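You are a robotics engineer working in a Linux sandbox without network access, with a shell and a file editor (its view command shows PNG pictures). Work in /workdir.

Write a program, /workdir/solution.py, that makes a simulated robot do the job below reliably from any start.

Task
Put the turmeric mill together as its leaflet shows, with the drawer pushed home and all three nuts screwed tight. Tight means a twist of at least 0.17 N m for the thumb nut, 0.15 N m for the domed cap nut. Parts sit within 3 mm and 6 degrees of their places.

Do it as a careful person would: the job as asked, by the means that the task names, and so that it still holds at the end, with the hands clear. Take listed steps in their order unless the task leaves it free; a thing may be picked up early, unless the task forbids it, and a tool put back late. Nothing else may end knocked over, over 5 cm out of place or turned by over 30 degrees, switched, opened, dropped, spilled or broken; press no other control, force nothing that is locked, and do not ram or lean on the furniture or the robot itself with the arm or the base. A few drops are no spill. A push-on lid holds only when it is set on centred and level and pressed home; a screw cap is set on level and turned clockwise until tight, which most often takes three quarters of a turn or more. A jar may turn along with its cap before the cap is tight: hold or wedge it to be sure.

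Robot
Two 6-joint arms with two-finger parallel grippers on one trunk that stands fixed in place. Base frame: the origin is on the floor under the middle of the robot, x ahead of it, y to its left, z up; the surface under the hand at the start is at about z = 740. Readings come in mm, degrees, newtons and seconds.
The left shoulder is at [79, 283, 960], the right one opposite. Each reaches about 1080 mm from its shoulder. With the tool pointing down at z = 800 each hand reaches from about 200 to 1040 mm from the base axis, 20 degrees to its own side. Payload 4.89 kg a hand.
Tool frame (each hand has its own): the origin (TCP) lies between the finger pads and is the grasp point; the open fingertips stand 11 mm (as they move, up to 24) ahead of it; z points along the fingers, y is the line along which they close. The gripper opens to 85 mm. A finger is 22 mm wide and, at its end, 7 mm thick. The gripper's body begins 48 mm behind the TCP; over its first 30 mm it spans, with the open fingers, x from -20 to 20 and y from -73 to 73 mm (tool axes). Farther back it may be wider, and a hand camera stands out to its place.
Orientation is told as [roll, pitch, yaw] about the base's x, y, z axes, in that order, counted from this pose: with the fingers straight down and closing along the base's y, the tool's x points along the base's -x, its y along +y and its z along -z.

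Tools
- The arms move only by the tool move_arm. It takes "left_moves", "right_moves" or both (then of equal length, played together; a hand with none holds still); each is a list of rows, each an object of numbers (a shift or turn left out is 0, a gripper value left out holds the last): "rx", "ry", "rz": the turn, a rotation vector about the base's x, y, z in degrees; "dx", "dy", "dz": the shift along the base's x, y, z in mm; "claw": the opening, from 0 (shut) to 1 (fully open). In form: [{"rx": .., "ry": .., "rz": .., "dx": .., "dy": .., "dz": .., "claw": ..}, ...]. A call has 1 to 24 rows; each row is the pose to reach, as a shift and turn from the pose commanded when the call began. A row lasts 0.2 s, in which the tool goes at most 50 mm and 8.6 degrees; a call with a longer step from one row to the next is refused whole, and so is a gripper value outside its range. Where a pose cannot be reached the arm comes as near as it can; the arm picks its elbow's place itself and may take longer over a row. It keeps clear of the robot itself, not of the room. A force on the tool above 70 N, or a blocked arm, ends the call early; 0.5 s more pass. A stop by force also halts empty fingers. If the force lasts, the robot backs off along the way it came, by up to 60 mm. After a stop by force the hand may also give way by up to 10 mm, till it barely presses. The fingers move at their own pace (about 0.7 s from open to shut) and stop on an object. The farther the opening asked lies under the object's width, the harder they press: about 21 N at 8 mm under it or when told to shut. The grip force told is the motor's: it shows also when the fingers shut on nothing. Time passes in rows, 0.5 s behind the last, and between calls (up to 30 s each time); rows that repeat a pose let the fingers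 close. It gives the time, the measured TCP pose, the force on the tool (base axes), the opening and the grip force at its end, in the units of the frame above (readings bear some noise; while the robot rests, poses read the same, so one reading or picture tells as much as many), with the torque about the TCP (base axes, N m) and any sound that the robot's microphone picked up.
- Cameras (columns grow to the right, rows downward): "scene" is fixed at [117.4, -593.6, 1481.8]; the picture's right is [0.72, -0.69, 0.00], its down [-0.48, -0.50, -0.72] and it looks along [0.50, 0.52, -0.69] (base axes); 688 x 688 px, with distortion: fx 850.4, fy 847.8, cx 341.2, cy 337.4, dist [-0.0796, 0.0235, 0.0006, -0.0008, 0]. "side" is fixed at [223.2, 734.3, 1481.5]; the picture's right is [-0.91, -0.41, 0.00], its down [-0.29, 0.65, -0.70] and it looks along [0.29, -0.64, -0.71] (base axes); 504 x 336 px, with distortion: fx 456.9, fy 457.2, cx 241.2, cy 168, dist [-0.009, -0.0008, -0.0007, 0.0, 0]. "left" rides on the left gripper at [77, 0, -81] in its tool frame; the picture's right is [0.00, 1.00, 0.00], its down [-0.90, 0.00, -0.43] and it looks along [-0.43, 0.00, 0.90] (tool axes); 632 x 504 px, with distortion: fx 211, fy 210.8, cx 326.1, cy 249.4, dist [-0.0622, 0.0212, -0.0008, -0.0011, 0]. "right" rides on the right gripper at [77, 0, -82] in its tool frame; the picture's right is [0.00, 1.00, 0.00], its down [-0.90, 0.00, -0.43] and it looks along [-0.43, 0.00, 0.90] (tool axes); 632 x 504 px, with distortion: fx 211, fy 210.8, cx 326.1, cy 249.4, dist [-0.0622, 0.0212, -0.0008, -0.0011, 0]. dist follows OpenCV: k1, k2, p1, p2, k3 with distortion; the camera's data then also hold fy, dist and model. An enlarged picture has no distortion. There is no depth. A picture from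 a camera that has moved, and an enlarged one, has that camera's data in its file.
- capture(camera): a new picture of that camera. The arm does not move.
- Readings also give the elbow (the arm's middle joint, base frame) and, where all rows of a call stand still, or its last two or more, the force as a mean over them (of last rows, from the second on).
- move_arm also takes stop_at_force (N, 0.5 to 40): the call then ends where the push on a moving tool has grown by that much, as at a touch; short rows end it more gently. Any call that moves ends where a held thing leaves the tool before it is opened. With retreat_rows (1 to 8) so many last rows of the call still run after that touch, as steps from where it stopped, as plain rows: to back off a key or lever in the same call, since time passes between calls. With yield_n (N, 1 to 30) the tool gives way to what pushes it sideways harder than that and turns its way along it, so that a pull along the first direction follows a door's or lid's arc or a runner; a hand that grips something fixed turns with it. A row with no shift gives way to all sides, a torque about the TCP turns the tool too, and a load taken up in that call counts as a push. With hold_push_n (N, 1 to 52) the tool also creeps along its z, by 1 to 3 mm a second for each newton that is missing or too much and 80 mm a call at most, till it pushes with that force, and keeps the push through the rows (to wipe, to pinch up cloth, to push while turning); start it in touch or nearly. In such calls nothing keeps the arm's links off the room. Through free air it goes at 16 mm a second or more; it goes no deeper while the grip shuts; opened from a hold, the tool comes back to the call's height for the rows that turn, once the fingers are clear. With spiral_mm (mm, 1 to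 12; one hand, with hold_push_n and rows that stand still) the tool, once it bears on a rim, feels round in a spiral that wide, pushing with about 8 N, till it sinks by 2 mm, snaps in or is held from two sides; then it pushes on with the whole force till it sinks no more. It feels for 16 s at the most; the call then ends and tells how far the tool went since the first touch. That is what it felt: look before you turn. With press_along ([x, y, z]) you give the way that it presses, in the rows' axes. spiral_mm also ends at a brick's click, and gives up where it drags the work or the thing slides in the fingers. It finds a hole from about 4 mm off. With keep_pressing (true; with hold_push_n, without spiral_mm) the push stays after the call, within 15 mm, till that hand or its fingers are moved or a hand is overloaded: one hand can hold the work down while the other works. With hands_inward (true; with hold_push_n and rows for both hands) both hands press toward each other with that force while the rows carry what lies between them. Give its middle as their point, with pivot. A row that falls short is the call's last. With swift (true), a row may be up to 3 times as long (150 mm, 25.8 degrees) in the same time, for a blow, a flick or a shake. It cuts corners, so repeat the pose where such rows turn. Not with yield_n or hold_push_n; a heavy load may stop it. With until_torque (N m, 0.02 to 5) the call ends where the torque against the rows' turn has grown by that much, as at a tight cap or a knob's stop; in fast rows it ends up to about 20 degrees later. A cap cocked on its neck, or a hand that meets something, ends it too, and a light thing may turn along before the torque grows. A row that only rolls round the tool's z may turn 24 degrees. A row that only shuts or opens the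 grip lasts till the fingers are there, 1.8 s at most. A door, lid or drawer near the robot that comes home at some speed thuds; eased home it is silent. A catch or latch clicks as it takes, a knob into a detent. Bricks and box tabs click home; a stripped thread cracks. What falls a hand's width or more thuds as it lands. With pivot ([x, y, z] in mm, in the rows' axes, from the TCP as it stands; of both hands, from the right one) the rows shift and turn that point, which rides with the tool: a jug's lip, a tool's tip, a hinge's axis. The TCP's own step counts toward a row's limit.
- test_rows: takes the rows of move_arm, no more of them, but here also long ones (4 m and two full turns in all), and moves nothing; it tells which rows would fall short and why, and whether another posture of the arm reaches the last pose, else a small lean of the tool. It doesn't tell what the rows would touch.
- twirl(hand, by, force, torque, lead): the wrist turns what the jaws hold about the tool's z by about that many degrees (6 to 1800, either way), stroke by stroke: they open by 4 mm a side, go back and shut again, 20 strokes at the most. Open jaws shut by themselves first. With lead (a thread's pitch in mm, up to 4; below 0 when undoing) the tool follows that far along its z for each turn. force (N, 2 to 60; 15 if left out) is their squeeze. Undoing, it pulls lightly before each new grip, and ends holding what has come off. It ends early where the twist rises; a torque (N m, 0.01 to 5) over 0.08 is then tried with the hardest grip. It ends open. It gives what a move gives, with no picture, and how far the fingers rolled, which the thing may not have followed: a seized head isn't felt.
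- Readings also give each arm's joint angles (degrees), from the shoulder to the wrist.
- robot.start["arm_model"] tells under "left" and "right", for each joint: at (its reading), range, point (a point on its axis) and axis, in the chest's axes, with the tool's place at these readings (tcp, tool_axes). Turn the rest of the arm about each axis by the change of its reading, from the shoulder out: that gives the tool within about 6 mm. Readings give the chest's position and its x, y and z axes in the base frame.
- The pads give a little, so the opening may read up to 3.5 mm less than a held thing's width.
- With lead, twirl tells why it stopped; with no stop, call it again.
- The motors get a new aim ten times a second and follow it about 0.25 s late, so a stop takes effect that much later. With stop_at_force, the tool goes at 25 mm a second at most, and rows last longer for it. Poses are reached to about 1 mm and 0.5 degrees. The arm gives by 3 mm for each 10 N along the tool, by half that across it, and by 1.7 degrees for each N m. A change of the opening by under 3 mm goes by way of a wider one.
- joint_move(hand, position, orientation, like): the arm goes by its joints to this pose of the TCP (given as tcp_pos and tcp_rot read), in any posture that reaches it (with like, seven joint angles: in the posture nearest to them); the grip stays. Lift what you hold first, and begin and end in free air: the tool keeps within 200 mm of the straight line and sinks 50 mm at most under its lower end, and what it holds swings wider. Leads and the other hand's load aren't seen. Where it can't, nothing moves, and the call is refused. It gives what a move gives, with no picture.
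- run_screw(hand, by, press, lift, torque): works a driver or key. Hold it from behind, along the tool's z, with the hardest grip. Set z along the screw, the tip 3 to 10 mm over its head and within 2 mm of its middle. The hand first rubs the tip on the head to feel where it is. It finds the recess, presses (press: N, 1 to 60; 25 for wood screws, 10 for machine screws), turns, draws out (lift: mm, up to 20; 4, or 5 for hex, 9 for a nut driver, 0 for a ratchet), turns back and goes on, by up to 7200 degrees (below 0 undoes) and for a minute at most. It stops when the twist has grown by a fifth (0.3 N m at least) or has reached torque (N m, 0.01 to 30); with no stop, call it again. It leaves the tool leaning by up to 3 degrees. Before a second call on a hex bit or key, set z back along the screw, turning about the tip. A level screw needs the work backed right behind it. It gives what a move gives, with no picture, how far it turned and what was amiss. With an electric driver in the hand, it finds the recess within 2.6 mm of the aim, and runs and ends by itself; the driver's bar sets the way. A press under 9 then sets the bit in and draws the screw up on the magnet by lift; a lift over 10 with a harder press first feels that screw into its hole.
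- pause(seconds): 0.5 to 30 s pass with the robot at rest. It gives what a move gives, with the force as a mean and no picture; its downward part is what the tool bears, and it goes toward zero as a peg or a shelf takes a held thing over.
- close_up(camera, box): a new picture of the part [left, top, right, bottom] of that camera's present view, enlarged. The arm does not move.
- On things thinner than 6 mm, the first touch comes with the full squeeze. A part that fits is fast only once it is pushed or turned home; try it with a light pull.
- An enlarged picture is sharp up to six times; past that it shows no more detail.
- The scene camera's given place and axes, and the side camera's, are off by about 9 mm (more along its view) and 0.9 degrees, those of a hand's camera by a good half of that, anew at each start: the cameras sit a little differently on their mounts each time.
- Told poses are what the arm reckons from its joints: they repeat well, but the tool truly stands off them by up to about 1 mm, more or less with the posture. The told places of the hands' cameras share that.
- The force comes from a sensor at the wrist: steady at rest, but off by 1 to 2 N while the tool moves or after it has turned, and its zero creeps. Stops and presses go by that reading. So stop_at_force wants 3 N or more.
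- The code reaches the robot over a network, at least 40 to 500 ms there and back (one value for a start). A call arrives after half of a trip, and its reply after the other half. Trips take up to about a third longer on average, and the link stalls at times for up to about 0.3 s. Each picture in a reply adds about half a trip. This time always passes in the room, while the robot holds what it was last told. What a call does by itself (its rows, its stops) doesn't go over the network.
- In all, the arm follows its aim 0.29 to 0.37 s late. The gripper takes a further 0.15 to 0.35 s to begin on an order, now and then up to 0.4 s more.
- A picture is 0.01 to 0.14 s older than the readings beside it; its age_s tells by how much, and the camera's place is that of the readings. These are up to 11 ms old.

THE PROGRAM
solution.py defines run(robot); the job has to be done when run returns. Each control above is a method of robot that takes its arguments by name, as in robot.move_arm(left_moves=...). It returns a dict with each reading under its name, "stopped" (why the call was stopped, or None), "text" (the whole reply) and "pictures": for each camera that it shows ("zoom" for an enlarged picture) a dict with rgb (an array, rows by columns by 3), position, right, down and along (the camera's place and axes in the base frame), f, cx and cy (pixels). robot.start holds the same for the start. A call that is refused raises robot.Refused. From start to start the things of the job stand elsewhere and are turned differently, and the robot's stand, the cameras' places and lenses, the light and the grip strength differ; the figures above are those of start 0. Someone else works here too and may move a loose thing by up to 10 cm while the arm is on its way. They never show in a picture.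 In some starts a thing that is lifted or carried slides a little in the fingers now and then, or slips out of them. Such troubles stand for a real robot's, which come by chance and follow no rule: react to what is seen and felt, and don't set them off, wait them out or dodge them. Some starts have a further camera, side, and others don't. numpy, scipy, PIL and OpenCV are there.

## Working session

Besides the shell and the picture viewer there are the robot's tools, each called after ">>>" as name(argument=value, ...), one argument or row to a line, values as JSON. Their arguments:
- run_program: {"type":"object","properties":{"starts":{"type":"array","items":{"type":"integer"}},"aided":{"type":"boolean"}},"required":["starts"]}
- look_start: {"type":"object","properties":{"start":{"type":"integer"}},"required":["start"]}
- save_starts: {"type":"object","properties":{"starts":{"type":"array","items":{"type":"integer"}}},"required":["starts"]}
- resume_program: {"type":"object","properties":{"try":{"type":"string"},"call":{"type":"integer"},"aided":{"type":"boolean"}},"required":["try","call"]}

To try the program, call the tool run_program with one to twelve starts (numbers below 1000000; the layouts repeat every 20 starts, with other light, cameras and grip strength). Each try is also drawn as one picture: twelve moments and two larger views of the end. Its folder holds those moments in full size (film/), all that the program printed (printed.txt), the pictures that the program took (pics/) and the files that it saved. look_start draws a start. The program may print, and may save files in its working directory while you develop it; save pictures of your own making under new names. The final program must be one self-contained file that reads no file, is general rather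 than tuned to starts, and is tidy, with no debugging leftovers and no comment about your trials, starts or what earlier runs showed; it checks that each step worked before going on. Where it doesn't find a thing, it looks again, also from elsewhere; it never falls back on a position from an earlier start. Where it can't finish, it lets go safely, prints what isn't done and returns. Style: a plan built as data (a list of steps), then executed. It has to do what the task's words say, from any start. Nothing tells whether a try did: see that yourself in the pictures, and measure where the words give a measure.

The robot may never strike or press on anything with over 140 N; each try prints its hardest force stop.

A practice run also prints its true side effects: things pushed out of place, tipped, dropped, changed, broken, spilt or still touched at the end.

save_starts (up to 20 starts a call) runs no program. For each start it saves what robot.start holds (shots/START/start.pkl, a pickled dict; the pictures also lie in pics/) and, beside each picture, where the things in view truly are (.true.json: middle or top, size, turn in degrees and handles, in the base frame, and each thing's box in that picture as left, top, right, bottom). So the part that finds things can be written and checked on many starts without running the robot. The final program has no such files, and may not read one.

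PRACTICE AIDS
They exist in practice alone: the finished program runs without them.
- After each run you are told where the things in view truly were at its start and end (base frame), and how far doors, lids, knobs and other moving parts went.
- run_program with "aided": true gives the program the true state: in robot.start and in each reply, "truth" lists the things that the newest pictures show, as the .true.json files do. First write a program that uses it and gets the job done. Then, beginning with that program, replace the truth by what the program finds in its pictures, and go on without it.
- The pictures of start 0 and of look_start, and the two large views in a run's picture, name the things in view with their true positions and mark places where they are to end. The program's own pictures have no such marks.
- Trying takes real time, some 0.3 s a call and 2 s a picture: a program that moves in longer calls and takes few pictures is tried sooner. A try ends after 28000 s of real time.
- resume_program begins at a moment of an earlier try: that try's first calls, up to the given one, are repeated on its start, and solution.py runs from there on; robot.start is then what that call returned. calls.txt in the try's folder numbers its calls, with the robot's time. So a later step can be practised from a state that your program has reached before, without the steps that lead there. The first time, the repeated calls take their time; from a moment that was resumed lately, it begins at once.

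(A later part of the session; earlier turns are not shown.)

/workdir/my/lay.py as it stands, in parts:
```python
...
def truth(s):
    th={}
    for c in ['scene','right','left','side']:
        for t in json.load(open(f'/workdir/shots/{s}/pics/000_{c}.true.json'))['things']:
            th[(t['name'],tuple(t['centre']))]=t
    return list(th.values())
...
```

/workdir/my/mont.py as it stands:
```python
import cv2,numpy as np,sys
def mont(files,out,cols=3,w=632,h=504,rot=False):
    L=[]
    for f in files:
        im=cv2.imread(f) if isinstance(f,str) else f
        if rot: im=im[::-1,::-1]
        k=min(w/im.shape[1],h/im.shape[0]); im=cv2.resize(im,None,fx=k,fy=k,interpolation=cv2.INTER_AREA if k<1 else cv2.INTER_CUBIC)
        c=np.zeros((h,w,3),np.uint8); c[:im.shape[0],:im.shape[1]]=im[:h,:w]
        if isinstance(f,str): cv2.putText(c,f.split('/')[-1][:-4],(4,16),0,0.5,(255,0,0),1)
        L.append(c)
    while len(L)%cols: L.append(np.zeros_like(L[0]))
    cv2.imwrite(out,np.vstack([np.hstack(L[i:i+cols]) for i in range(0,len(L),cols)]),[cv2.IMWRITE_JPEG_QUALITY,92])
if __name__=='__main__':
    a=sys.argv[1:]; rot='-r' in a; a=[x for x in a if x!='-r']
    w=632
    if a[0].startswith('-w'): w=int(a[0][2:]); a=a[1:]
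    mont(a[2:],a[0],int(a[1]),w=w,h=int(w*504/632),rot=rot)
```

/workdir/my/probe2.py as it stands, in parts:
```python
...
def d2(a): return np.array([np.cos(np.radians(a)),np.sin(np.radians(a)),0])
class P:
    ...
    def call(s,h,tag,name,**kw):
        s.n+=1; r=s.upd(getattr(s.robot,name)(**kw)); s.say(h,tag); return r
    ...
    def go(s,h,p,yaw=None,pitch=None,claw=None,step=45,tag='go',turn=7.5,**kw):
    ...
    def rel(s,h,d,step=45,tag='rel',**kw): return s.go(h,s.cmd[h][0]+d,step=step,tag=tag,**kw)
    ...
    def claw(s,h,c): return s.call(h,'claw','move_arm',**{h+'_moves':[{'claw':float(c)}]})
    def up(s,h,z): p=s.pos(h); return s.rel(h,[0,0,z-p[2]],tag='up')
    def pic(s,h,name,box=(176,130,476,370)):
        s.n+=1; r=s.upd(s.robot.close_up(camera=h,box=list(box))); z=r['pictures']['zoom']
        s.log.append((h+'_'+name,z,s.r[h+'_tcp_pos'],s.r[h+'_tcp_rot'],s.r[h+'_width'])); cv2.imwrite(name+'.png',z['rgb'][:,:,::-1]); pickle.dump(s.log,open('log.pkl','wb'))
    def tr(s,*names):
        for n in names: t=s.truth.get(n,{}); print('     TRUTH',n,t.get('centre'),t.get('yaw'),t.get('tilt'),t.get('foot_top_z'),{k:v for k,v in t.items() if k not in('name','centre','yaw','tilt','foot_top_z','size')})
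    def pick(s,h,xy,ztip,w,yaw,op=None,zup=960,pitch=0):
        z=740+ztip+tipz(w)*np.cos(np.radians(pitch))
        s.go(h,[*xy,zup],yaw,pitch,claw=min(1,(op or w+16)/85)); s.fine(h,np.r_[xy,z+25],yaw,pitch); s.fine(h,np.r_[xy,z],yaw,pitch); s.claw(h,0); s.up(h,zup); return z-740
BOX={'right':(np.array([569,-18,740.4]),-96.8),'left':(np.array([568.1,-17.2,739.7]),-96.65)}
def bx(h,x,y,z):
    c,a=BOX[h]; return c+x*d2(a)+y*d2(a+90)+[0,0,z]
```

View /workdir/my/b.jpg

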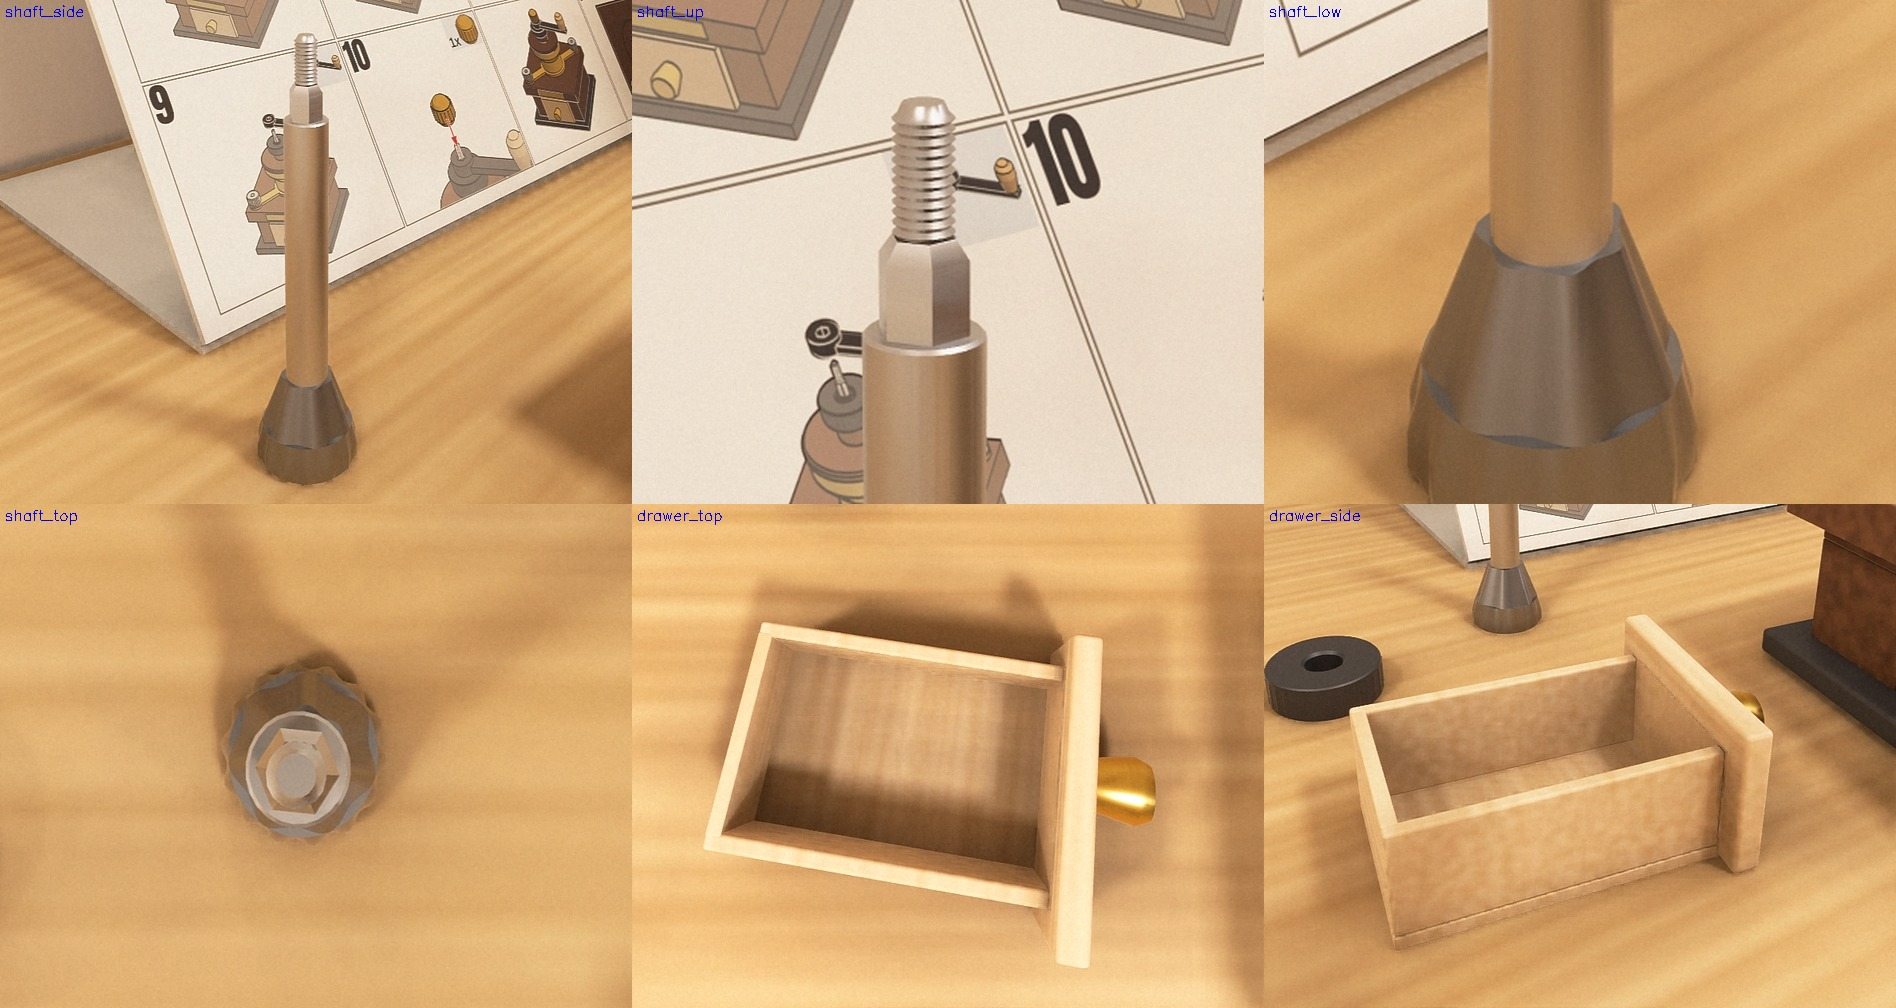

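View /workdir/my/c.jpg

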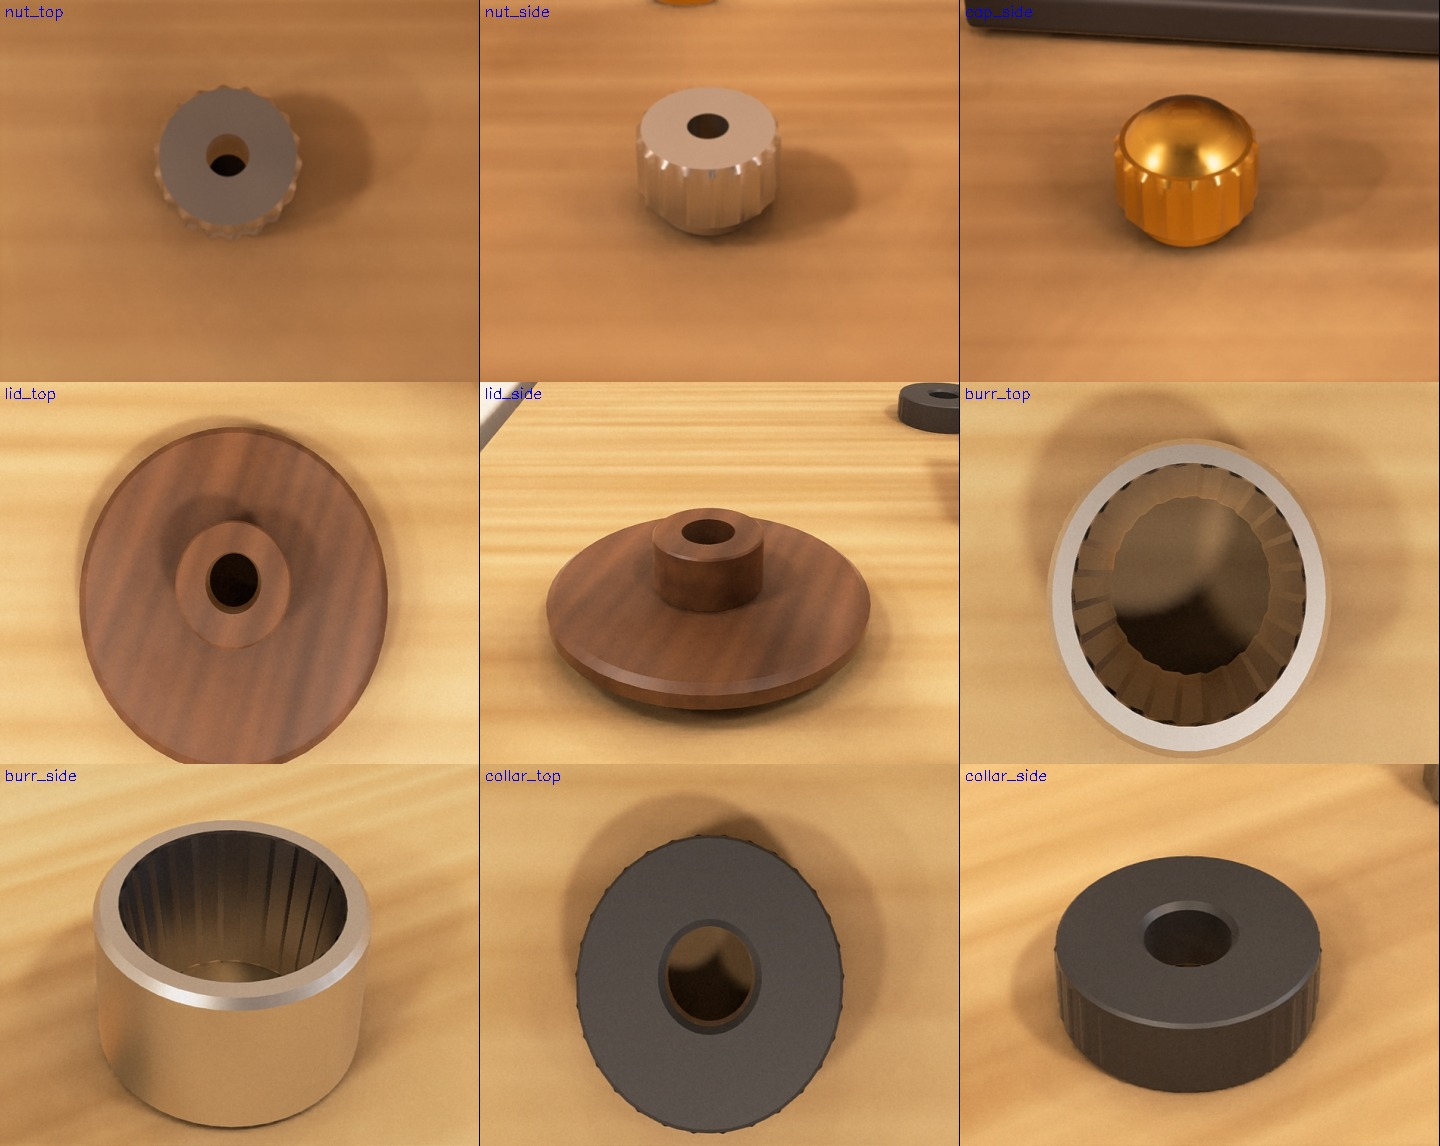

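```bash
cd /workdir/my; R=../runs; python3 mont.py -r -w474 a.jpg 4 $R/003_start0/{box_top,box_front,hop_top,hop_side,crank_top,crank_side,leaf2,leaf3}.png $R/005_start0/{cap_held,drawer_held,drawer_front,drawer_home,ring_held,ring_over,shaft_held,shaft_over}.png;  python3 mont.py -r -w474 d.jpg 4 $R/005_start0/{ring_done,shaft_done}.png $R/007_start0/{hop_above,hop_held,hop_over,hop_in,hop_done}.png $R/008_start0/n_{held,over,on,5}.png; cat $R/008_start0/solution.py | sed -n '/^def run/,$p'; cat $R/007_start0/solution.py | sed -n '/^def run/,$p'; cat $R/008_start0/printed.txt | cut -c1-200 | head -40; cat $R/009_start0/calls.txt | sed -n '108,135p' | cut -c1-150
```

```text
def run(robot):
    s=P(robot); h='right'; a=BOX[h][1]
    def nut(name):
        s.pic(h,name); print('     TRUTH',[(t['centre'],t['yaw'],t['tilt']) for t in s.upd(robot.capture(camera=h))['truth'] if t['name']=='thumb nut']); s.n+=1
    s.go(h,[415.7,-140.8,860],0,0)
    z=s.pick(h,[415.7,-140.8],5,24,0,zup=900); nut('n_held')
    yc=-51.8
    s.go(h,bx(h,-150,-150,200),yc+40); s.go(h,bx(h,-56,-56,160),yc+40); s.go(h,bx(h,-56,-56,z+98),yc+40); nut('n_over')
    s.rel(h,[0,0,-16],step=1,stop_at_force=4); nut('n_on')
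    for k in range(6):
        s.twirl(h,by=80,lead=1.0,torque=0.25); 
        if k in(0,2,5): nut(f'n_{k}')
        s.go(h,s.cmd[h][0],yc+40,turn=20)
def run(robot):
    s=P(robot); h='right'; a=BOX[h][1]
    pit=-30; yw=-90; off=3*np.array([*(-d2(yw)[:2]*np.sin(np.radians(pit))),np.cos(np.radians(pit))])+[0,0,46]
    H=np.array([541.4,-197.2,740.3])
    s.go(h,H+off+[0,0,200],yw,pit); s.go(h,H+off+[0,0,40],yw,pit); s.pic(h,'hop_above',(116,0,536,336)); s.go(h,H+off,yw,pit,step=10,stop_at_force=5); s.claw(h,0); s.up(h,1020); s.pic(h,'hop_held',(116,100,536,436)); s.tr('mill hopper')
    yw-=.35
    s.go(h,bx(h,0,0,220)+off,yw,pit); s.go(h,bx(h,0,0,100)+off,yw,pit); s.pic(h,'hop_over',(116,100,536,436))
    s.rel(h,[0,0,-27],step=2,stop_at_force=6);  s.pic(h,'hop_in',(116,100,536,436)); s.tr('mill hopper','burr shaft'); s.claw(h,1); s.up(h,1020); s.pic(h,'hop_done',(116,100,536,436)); s.tr('mill hopper','burr shaft')
    s.go(h,[415.7,-140.8,1020],0,0)
    s.go(h,[415.7,-140.8,800],0,0,claw=.45); s.go(h,[415.7,-140.8,740+5+24.5],0,0)
    for by in (40,100,170,400):
        r=s.twirl(h,by=by); print(r['right_joint angles'],[k for k in r if not k.startswith(('left','right'))]); s.pic(h,'tw'); print([t for t in s.upd(robot.capture(camera=h))['truth'] if t['name']=='thumb nut'])
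1 go r 184.6 [415.4, -141.0, 861.2] [0.1, 0.1, -0.1] F [-1.8, -0.7, 3.8] T [0.11, -0.13, 0.11] w 85.3 0.0  
2 go r 186.5 [415.3, -140.3, 900.2] [-0.1, 0.1, -0.1] F [-2.2, -0.5, 3.6] T [0.09, -0.19, 0.05] w 40.3 0.0  
3 go r 188.1 [415.4, -140.7, 794.5] [-0.1, 0.1, -0.1] F [-2.1, 0.1, 3.8] T [0.01, -0.17, 0.08] w 40.3 0.0  
4 go r 189.4 [416.2, -140.6, 769.5] [-0.1, 0.1, -0.1] F [-2.5, -0.3, 4.0] T [0.09, -0.22, 0.08] w 40.0 0.0  
5 claw r 191.0 [415.9, -140.7, 769.4] [-0.1, 0.1, -0.1] F [-2.3, -0.3, 3.8] T [0.09, -0.17, 0.08] w 23.7 20.7  
6 up r 192.7 [415.7, -140.6, 900.2] [-0.1, 0.1, -0.1] F [-2.1, 0.5, 1.8] T [-0.06, -0.19, 0.06] w 23.7 21.2  
     TRUTH [([357.0, -22.0, 748.0], 46.0, 0), ([415.0, -140.0, 879.0], 44.0, 0)]
9 go r 197.2 [438.3, 148.7, 940.7] [0.0, -0.3, -11.7] F [-2.5, 0.3, 2.9] T [-0.03, -0.25, 0.07] w 23.7 21.1  
10 go r 199.9 [519.5, 44.4, 900.7] [0.0, -0.3, -11.7] F [-2.2, 0.2, 3.0] T [-0.02, -0.19, 0.1] w 23.7 20.7  
11 go r 201.1 [519.8, 44.7, 868.2] [0.0, -0.3, -11.7] F [-1.9, 0.3, 2.9] T [-0.02, -0.17, 0.08] w 23.7 20.9  
     TRUTH [([357.0, -22.0, 748.0], 46.0, 0), ([519.0, 45.0, 846.0], 32.0, 0)]
14 rel r 205.7 [520.0, 44.5, 857.7] [0.0, -0.3, -11.7] F [0.0, -0.1, 0.1] T [-0.01, 0.0, 0.01] w 23.1 20.9 STOP ['stopped in row 12 (right hand): the force on the tool changed by as much as was asked'
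     TRUTH [([357.0, -22.0, 748.0], 46.0, 0), ([519.0, 45.0, 836.0], 30.0, 0)]
17 twirl{'by': 80, 'lead': 1.0, 'torque': 0.25} r 214.8 [519.8, 44.3, 857.5] [0.4, 0.1, -91.9] F [1.2, 0.8, -3.3] T [-0.13, 0.05, -0.03] w 35.6 0.1  ['fingers rolled: 80.0', 'strokes: 2']
     TRUTH [([357.0, -22.0, 748.0], 46.0, 0), ([519.0, 45.0, 836.0], -50.0, 0)]
20 go r 218.1 [519.8, 44.4, 857.7] [-0.4, 0.1, -11.6] F [0.0, -1.0, 0.0] T [0.15, 0.0, 0.0] w 35.6 0.0  
21 twirl{'by': 80, 'lead': 1.0, 'torque': 0.25} r 226.4 [519.9, 44.7, 857.7] [-0.1, -0.4, -91.6] F [1.6, 1.1, -2.9] T [-0.19, 0.12, -0.03] w 35.1 0.0  ['fingers rolled: 80.0', 'strokes: 2']
22 go r 228.2 [520.0, 44.8, 857.6] [-0.1, 0.0, -11.8] F [0.3, 0.4, -0.7] T [-0.07, 0.03, 0.0] w 35.1 0.0  
23 twirl{'by': 80, 'lead': 1.0, 'torque': 0.25} r 236.2 [519.9, 44.5, 857.4] [-0.2, 0.1, -92.0] F [2.1, 1.1, -3.2] T [-0.17, 0.16, -0.03] w 35.6 0.1  ['fingers rolled: 80.0', 'strokes: 2']
     TRUTH [([357.0, -22.0, 748.0], 46.0, 0), ([519.0, 45.0, 835.0], 152.0, 0)]
26 go r 239.4 [519.7, 44.4, 857.3] [0.2, 0.2, -11.4] F [0.0, -0.2, -0.9] T [0.04, -0.01, -0.01] w 35.6 0.0  
27 twirl{'by': 80, 'lead': 1.0, 'torque': 0.25} r 247.7 [519.8, 44.5, 857.3] [0.1, 0.1, -91.7] F [1.2, 0.5, -2.8] T [-0.08, 0.06, -0.02] w 35.9 0.1  ['fingers rolled: 80.0', 'strokes: 2']
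28 go r 249.7 [519.9, 44.5, 856.7] [0.1, 0.1, -11.5] F [0.1, 0.3, -0.5] T [-0.03, 0.0, 0.0] w 35.9 0.1  
29 twirl{'by': 80, 'lead': 1.0, 'torque': 0.25} r 258.0 [519.9, 44.4, 856.7] [-0.1, -0.1, -91.8] F [1.9, 0.5, -2.1] T [-0.11, 0.14, -0.01] w 36.9 0.1  ['fingers rolled: 80.0', 'strokes: 2']
30 go r 259.9 [519.9, 44.3, 856.8] [-0.1, -0.2, -11.7] F [0.3, -0.8, 0.0] T [0.1, 0.04, -0.01] w 36.9 0.0  
31 twirl{'by': 80, 'lead': 1.0, 'torque': 0.25} r 268.3 [519.9, 44.2, 856.7] [0.0, -0.1, -91.6] F [1.8, 0.2, -2.3] T [-0.04, 0.12, -0.02] w 35.1 0.1  ['fingers rolled: 80.0', 'strokes: 2']
     TRUTH [([357.0, -22.0, 748.0], 46.0, 0), ([519.0, 45.0, 835.0], -89.0, 0)]
34 go r 271.3 [519.5, 44.6, 856.7] [0.0, 0.3, -11.9] F [0.1, -0.1, 0.0] T [0.04, -0.02, -0.01] w 35.1 0.1  
108 176.6 s move_arm
109 178.4 s move_arm
110 178.8 s close_up
111 182.8 s move_arm
112 184.6 s move_arm
113 186.5 s move_arm
114 188.1 s move_arm
115 189.4 s move_arm
116 191.0 s move_arm
117 192.7 s move_arm
118 193.1 s close_up
119 193.7 s capture
120 197.2 s move_arm
121 199.9 s move_arm
122 201.1 s move_arm
123 201.6 s close_up
124 202.2 s capture
125 205.7 s move_arm
126 206.1 s close_up
127 206.6 s capture
128 214.8 s twirl
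129 215.2 s close_up
130 215.8 s capture
131 218.1 s move_arm
132 226.4 s twirl
133 228.2 s move_arm
134 236.2 s twirl
135 236.6 s close_up
```

View /workdir/my/a.jpg

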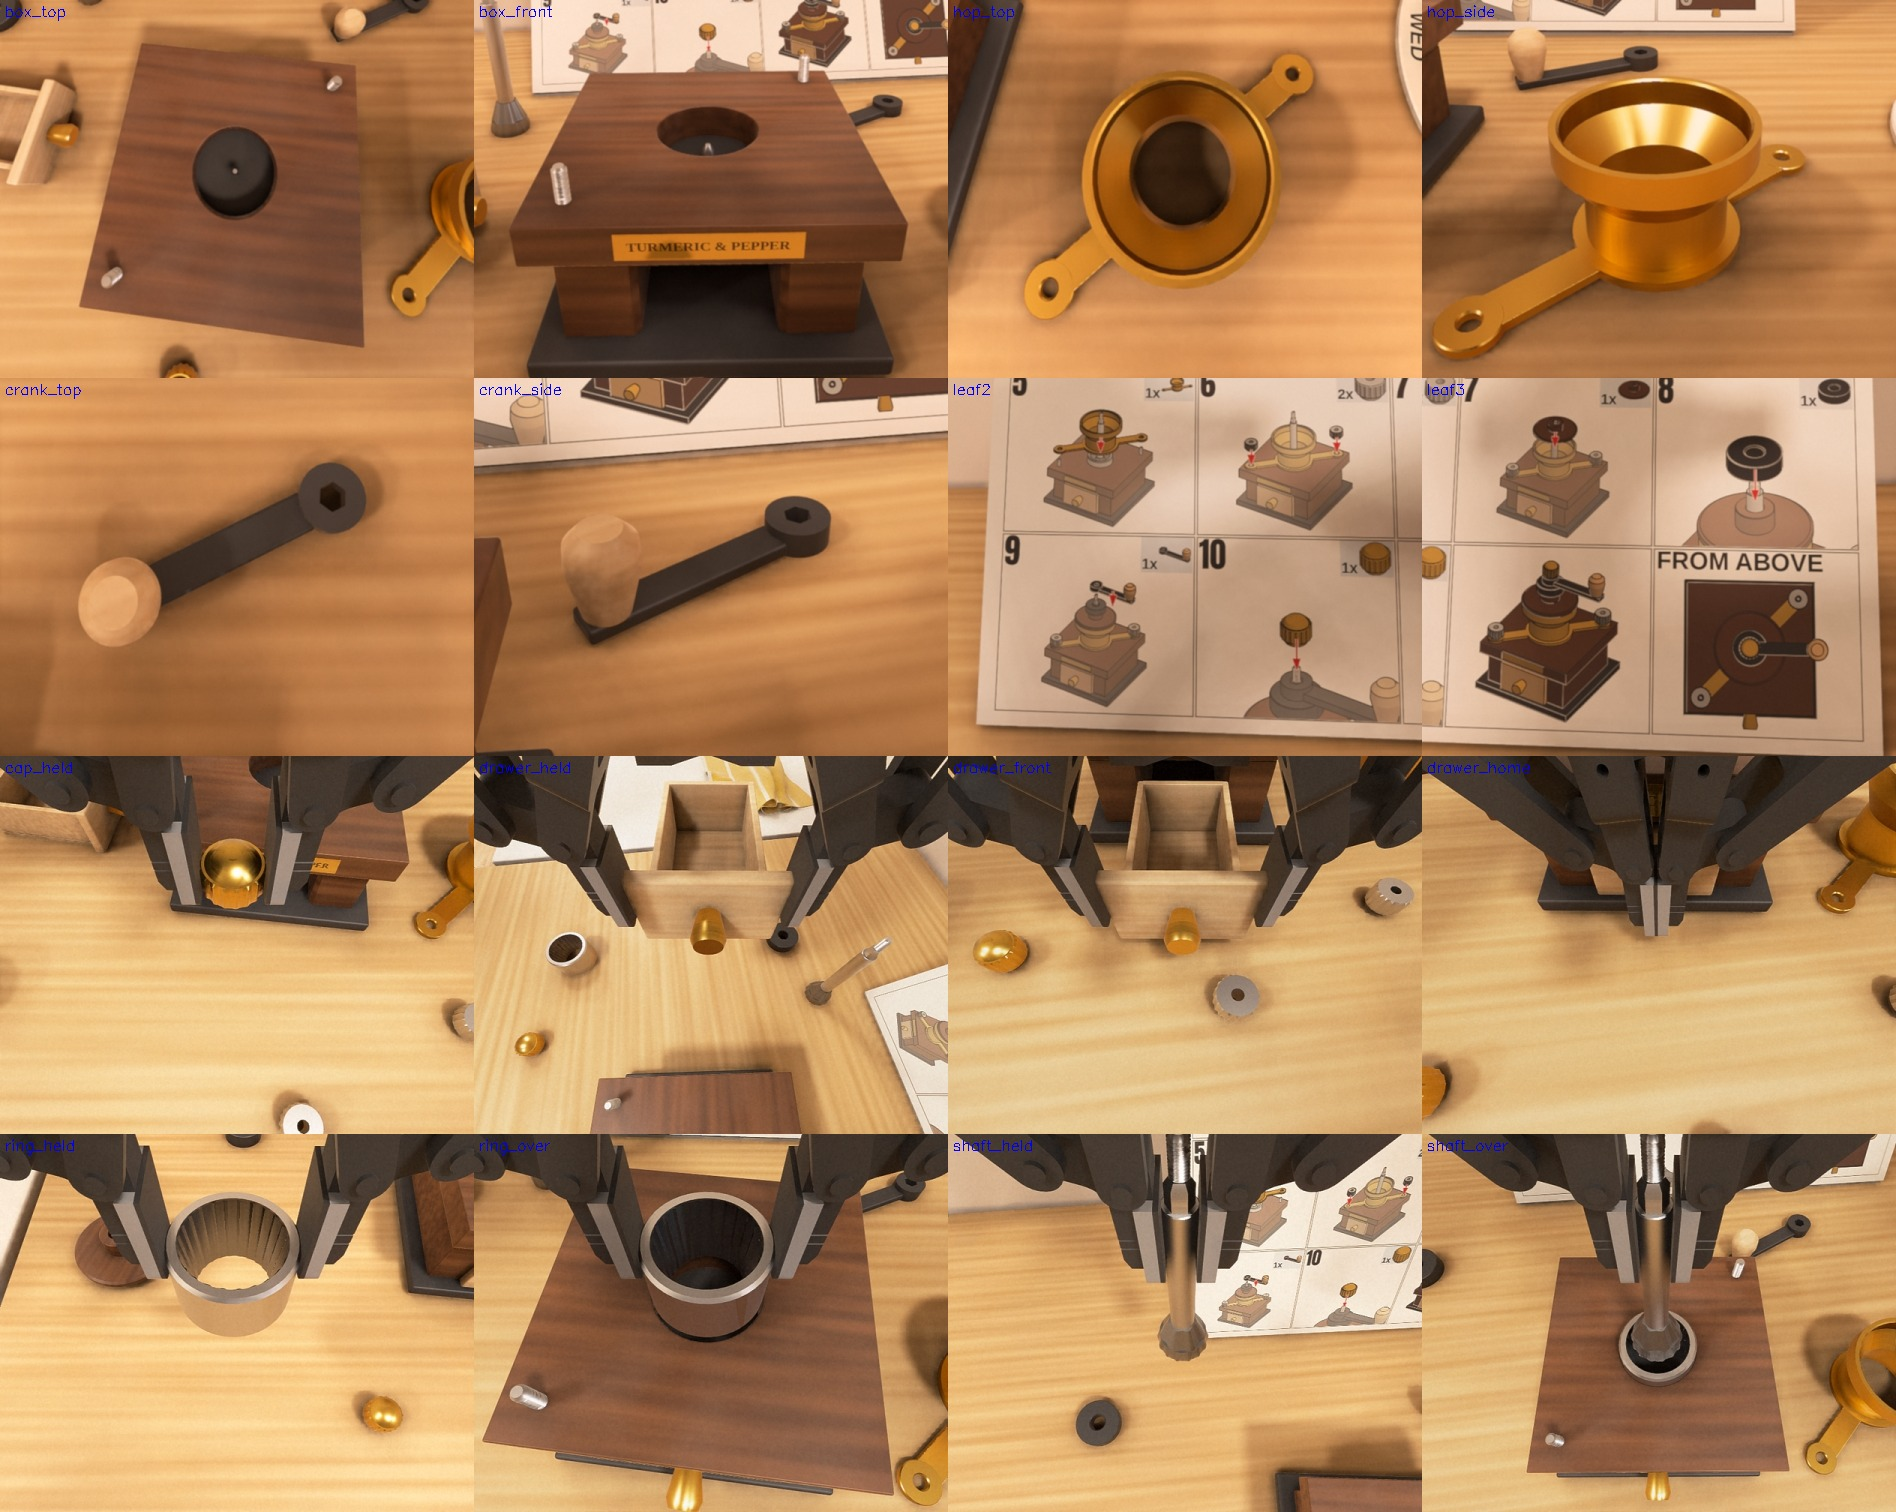

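View /workdir/my/d.jpg

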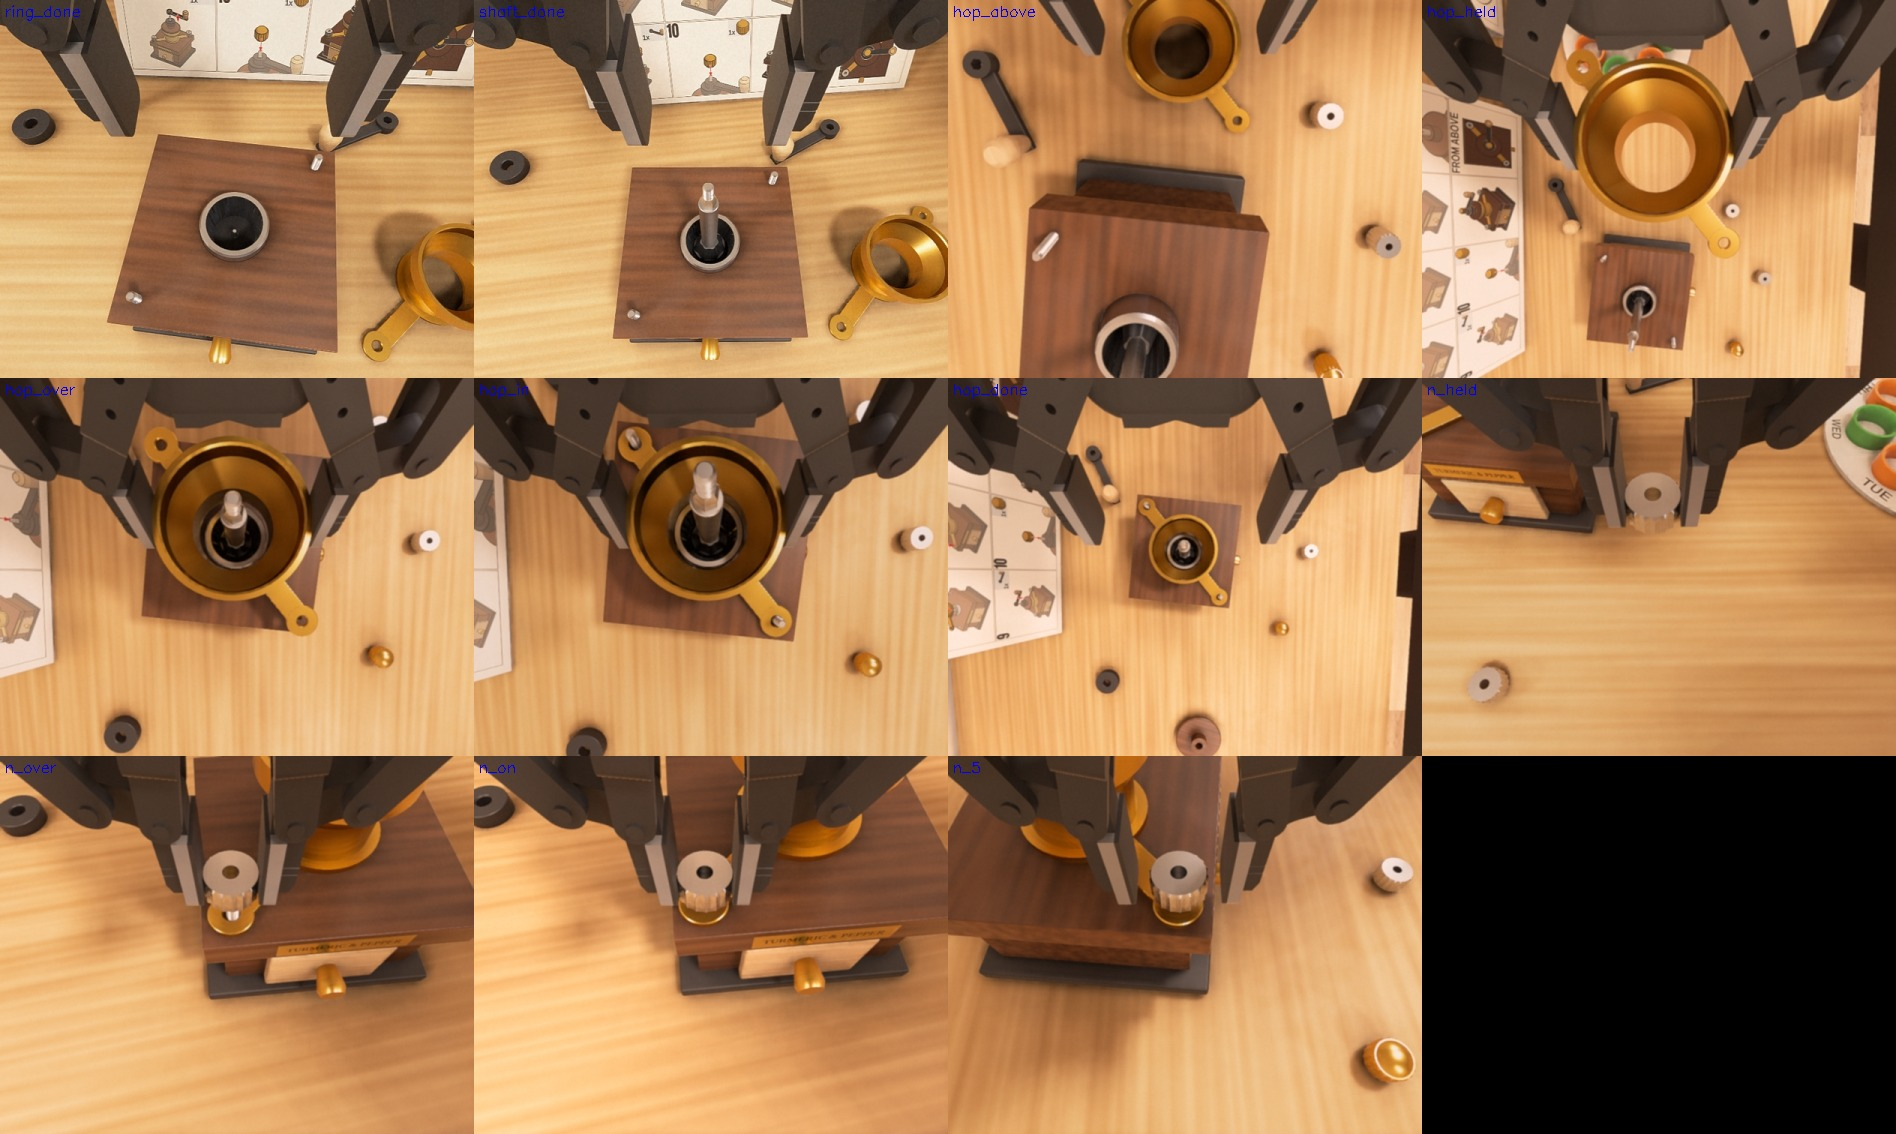

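```bash
cd /workdir; cat my/probe2.py > solution.py; cat >> solution.py <<'E'
def strokes(s,h,n,ang,op,dz=0,**kw):
    k=int(np.ceil(ang/24)); rows=[]; z=0
    for i in range(n):
        rows+=[dict(rz=0.,dz=z,claw=0.)]+[dict(rz=-ang*j/k,dz=z) for j in range(1,k+1)]+[dict(rz=-ang,dz=z,claw=op/85)]+[dict(rz=-ang*j/k,dz=z) for j in range(k-1,-1,-1)]
    return s.call(h,'strokes','move_arm',**{h+'_moves':rows},**kw)
def run(robot):
    s=P(robot); h='right'; a=BOX[h][1]
    print(s.r['left_tcp_pos'],s.r['left_tcp_rot'],s.r['right_tcp_pos'],s.r['right_tcp_rot']); s.tr('burr shaft','mill hopper')
    s.go(h,[560,-330,1020],0,0)
    h='left'; a=BOX[h][1]
    for name,tn,xy,tip,w,seat in (('lid','hopper lid',(547,312),14,26,125),('collar','grind collar',(708,204),3,40,151)):
        z=s.pick(h,xy,tip,w,0,zup=990); s.pic(h,name+'_held',(216,220,436,396))
        s.go(h,bx(h,0,0,215+z),0); s.go(h,bx(h,0,0,190+z),0); s.pic(h,name+'_over',(216,220,436,396))
        s.rel(h,[0,0,seat-190-3],step=4,stop_at_force=6); s.pic(h,name+'_in',(216,220,436,396)); s.tr(tn,'burr shaft')
        s.claw(h,(w+14)/85); s.up(h,1000); s.pic(h,name+'_done',(216,150,436,326)); s.tr(tn,'burr shaft')
    s.go(h,[401,300,1000],0)
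    h='right'; a=BOX[h][1]
    hub=np.array([701,-150,0])-38.5*d2(114); g=(hub+24*d2(114))[:2]
    s.go(h,[*g,900],114)
    z=s.pick(h,g,1.5,14,114,op=32,zup=990); s.pic(h,'crank_held',(216,200,436,376)); s.tr('mill crank','burr shaft')
    sy=s.truth['burr shaft']['yaw']; cy=a+(sy-a+30)%60-30; print('crank yaw',cy)
    s.go(h,bx(h,0,0,215+z)+24*d2(cy),cy); s.go(h,bx(h,0,0,190+z)+24*d2(cy),cy); s.pic(h,'crank_over',(216,200,436,376))
    s.rel(h,[0,0,-30],step=2,stop_at_force=4); s.pic(h,'crank_in',(216,200,436,376)); s.tr('mill crank','burr shaft')
    s.claw(h,32/85); s.up(h,1010); s.pic(h,'crank_done',(216,150,436,326)); s.tr('mill crank','burr shaft')
    s.go(h,[560,-330,1020],0,0)
    h='left'; a=BOX[h][1]
    s.tr('domed cap nut'); c=s.truth.get('domed cap nut',{}).get('centre',(401,110))[:2]
    z=s.pick(h,c,4,24,0,zup=990); s.pic(h,'cap_held',(216,220,436,396))
    s.go(h,bx(h,0,0,215+z),0); s.go(h,bx(h,0,0,190+z),0); s.pic(h,'cap_over',(216,220,436,396))
    s.rel(h,[0,0,-16],step=1,stop_at_force=4); s.pic(h,'cap_on',(216,220,436,396)); s.tr('domed cap nut','mill crank','burr shaft')
    for k in range(3):
        strokes(s,h,2,96,33); s.pic(h,f'cap_{k}',(216,220,436,396)); s.tr('domed cap nut','mill crank','burr shaft')
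E
```

```text
(no output)
```

>>> resume_program(
  try="007_start0",
  call=111,
  aided=true,
)

```text
start 0: the program ran to its end; ended at 310 s after 64 calls; force stops 0; side effects: none; picture: runs/011_start0/film.png
truly, at the start (base frame, mm): mill box middle [568.0, -17.0, 787.0], turned -97.0 degrees; mill drawer middle [603.0, 161.0, 761.0], turned -9.0 degrees; ring burr middle [437.0, 213.0, 755.0], turned 56.0 degrees; burr shaft middle [729.0, 121.0, 803.0], turned -95.0 degrees; mill hopper middle [541.0, -196.0, 766.0], turned -96.0 degrees; hopper lid middle [547.0, 312.0, 753.0], turned 160.0 degrees; grind collar middle [708.0, 204.0, 746.0], turned -127.0 degrees; mill crank middle [701.0, -150.0, 758.0], turned 114.0 degrees; thumb nut middle [357.0, -22.0, 748.0], turned 46.0 degrees; thumb nut middle [415.0, -140.0, 748.0], turned 44.0 degrees; domed cap nut middle [446.0, 17.0, 750.0], turned -54.0 degrees; compress cloth middle [773.0, 625.0, 749.0], its own corners [[662.0, 769.0, 741.0], [856.0, 767.0, 744.0], [868.0, 497.0, 741.0], [669.0, 489.0, 741.0]], 45% lying open; day turntable middle [590.0, -425.0, 767.0], turned -90.0 degrees; mill leaflet middle [874.0, -99.0, 873.0], turned -92.0 degrees
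truly, at the end (base frame, mm): mill box middle [568.0, -17.0, 787.0], turned -97.0 degrees; mill drawer middle [537.0, -13.0, 773.0], turned -97.0 degrees; burr shaft middle [569.0, -18.0, 863.0], turned -95.0 degrees; mill hopper middle [569.0, -18.0, 844.0], turned -97.0 degrees; hopper lid middle [569.0, -18.0, 876.0], turned 158.0 degrees; grind collar middle [569.0, -19.0, 898.0], turned -131.0 degrees; mill crank middle [566.0, -61.0, 914.0], turned -95.0 degrees; thumb nut middle [357.0, -22.0, 748.0], turned 46.0 degrees; thumb nut middle [415.0, -140.0, 748.0], turned 44.0 degrees; domed cap nut middle [290.0, 123.0, 751.0], turned 105.0 degrees; day turntable middle [590.0, -425.0, 767.0], turned -90.0 degrees; mill leaflet middle [874.0, -99.0, 873.0], turned -92.0 degrees; bearing ring middle [725.0, -515.0, 746.0], turned -90.0 degrees; column sleeve middle [722.0, -592.0, 764.0], turned -90.0 degrees; carousel foot middle [590.0, -640.0, 815.0], turned -90.0 degrees
0.03] w 32.5 0.1  
     TRUTH mill crank [563.0, -60.0, 914.0] -96.0 17 [882.0, 947.0] {}
     TRUTH burr shaft [568.0, -18.0, 863.0] -97.0 1 [800.0, 927.0] {}
47 go r 269.5 [559.6, -330.3, 1019.8] [0.0, -0.3, -0.2] F [-1.9, -0.5, 2.3] T [0.12, -0.15, 0.02] w 32.5 0.0  
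     TRUTH domed cap nut [401.0, 110.0, 750.0] -54.0 0 [740.0, 761.0] {}
48 go l 271.5 [400.5, 109.5, 989.7] [0.5, -0.2, 0.1] F [0.0, 0.2, -0.3] T [-0.03, 0.0, 0.0] w 40.0 0.1  
49 go l 273.6 [400.5, 109.8, 793.1] [0.3, -0.1, 0.1] F [0.0, 0.0, -0.1] T [-0.01, 0.0, 0.0] w 40.0 0.0  
50 go l 274.8 [400.9, 109.7, 768.9] [0.2, -0.2, 0.1] F [0.1, 0.3, 0.3] T [-0.05, 0.04, 0.0] w 40.0 0.0  
51 claw l 276.4 [400.9, 109.8, 768.8] [0.2, -0.2, 0.1] F [-0.3, 0.6, 0.0] T [-0.06, -0.01, 0.0] w 23.9 21.2  
52 up l 278.4 [400.5, 110.1, 990.4] [0.2, -0.2, 0.1] F [-0.1, 0.5, -0.9] T [-0.06, -0.02, -0.02] w 23.9 20.9  
54 go l 281.1 [568.4, -17.4, 982.9] [0.2, -0.2, 0.0] F [-0.7, 0.7, -0.9] T [-0.11, -0.1, -0.01] w 23.9 20.2  
55 go l 282.2 [568.3, -16.8, 958.1] [0.2, -0.2, 0.1] F [0.0, 0.3, -0.2] T [-0.03, 0.01, 0.01] w 23.9 21.2  
57 rel l 285.1 [568.3, -17.2, 954.8] [0.2, -0.2, 0.1] F [-0.2, 0.1, 1.1] T [0.0, -0.05, 0.01] w 23.9 20.7 STOP ['stopped in row 7 (left hand): the force on the tool changed by as much as was asked']
     TRUTH domed cap nut [568.0, -17.0, 937.0] -55.0 0 [926.0, 947.0] {}
     TRUTH mill crank [563.0, -60.0, 914.0] -96.0 17 [882.0, 947.0] {}
     TRUTH burr shaft [568.0, -18.0, 863.0] -97.0 2 [800.0, 927.0] {}
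59 strokes l 292.8 [568.1, -17.3, 954.9] [0.3, -0.3, 0.1] F [0.0, 0.1, 0.1] T [-0.02, -0.01, 0.02] w 32.8 0.0  
     TRUTH domed cap nut [290.0, 123.0, 751.0] 105.0 157 [735.0, 766.0] {}
     TRUTH mill crank [566.0, -61.0, 914.0] -95.0 17 [881.0, 947.0] {}
     TRUTH burr shaft [569.0, -18.0, 863.0] -95.0 2 [800.0, 927.0] {}
61 strokes l 301.1 [567.9, -17.6, 954.8] [0.3, -0.4, 0.2] F [-0.1, 0.2, 0.0] T [-0.02, -0.01, -0.01] w 32.8 0.0  
     TRUTH domed cap nut [290.0, 123.0, 751.0] 105.0 157 [735.0, 766.0] {}
     TRUTH mill crank [566.0, -61.0, 914.0] -95.0 17 [881.0, 947.0] {}
     TRUTH burr shaft [569.0, -18.0, 863.0] -95.0 2 [800.0, 927.0] {}
63 strokes l 309.6 [568.0, -17.6, 954.3] [0.1, -0.2, 0.1] F [-0.3, 0.2, -0.1] T [-0.02, -0.04, -0.01] w 32.8 0.0  
     TRUTH domed cap nut [290.0, 123.0, 751.0] 105.0 157 [735.0, 766.0] {}
     TRUTH mill crank [566.0, -61.0, 914.0] -95.0 17 [881.0, 947.0] {}
     TRUTH burr shaft [569.0, -18.0, 863.0] -95.0 2 [800.0, 927.0] {}
```

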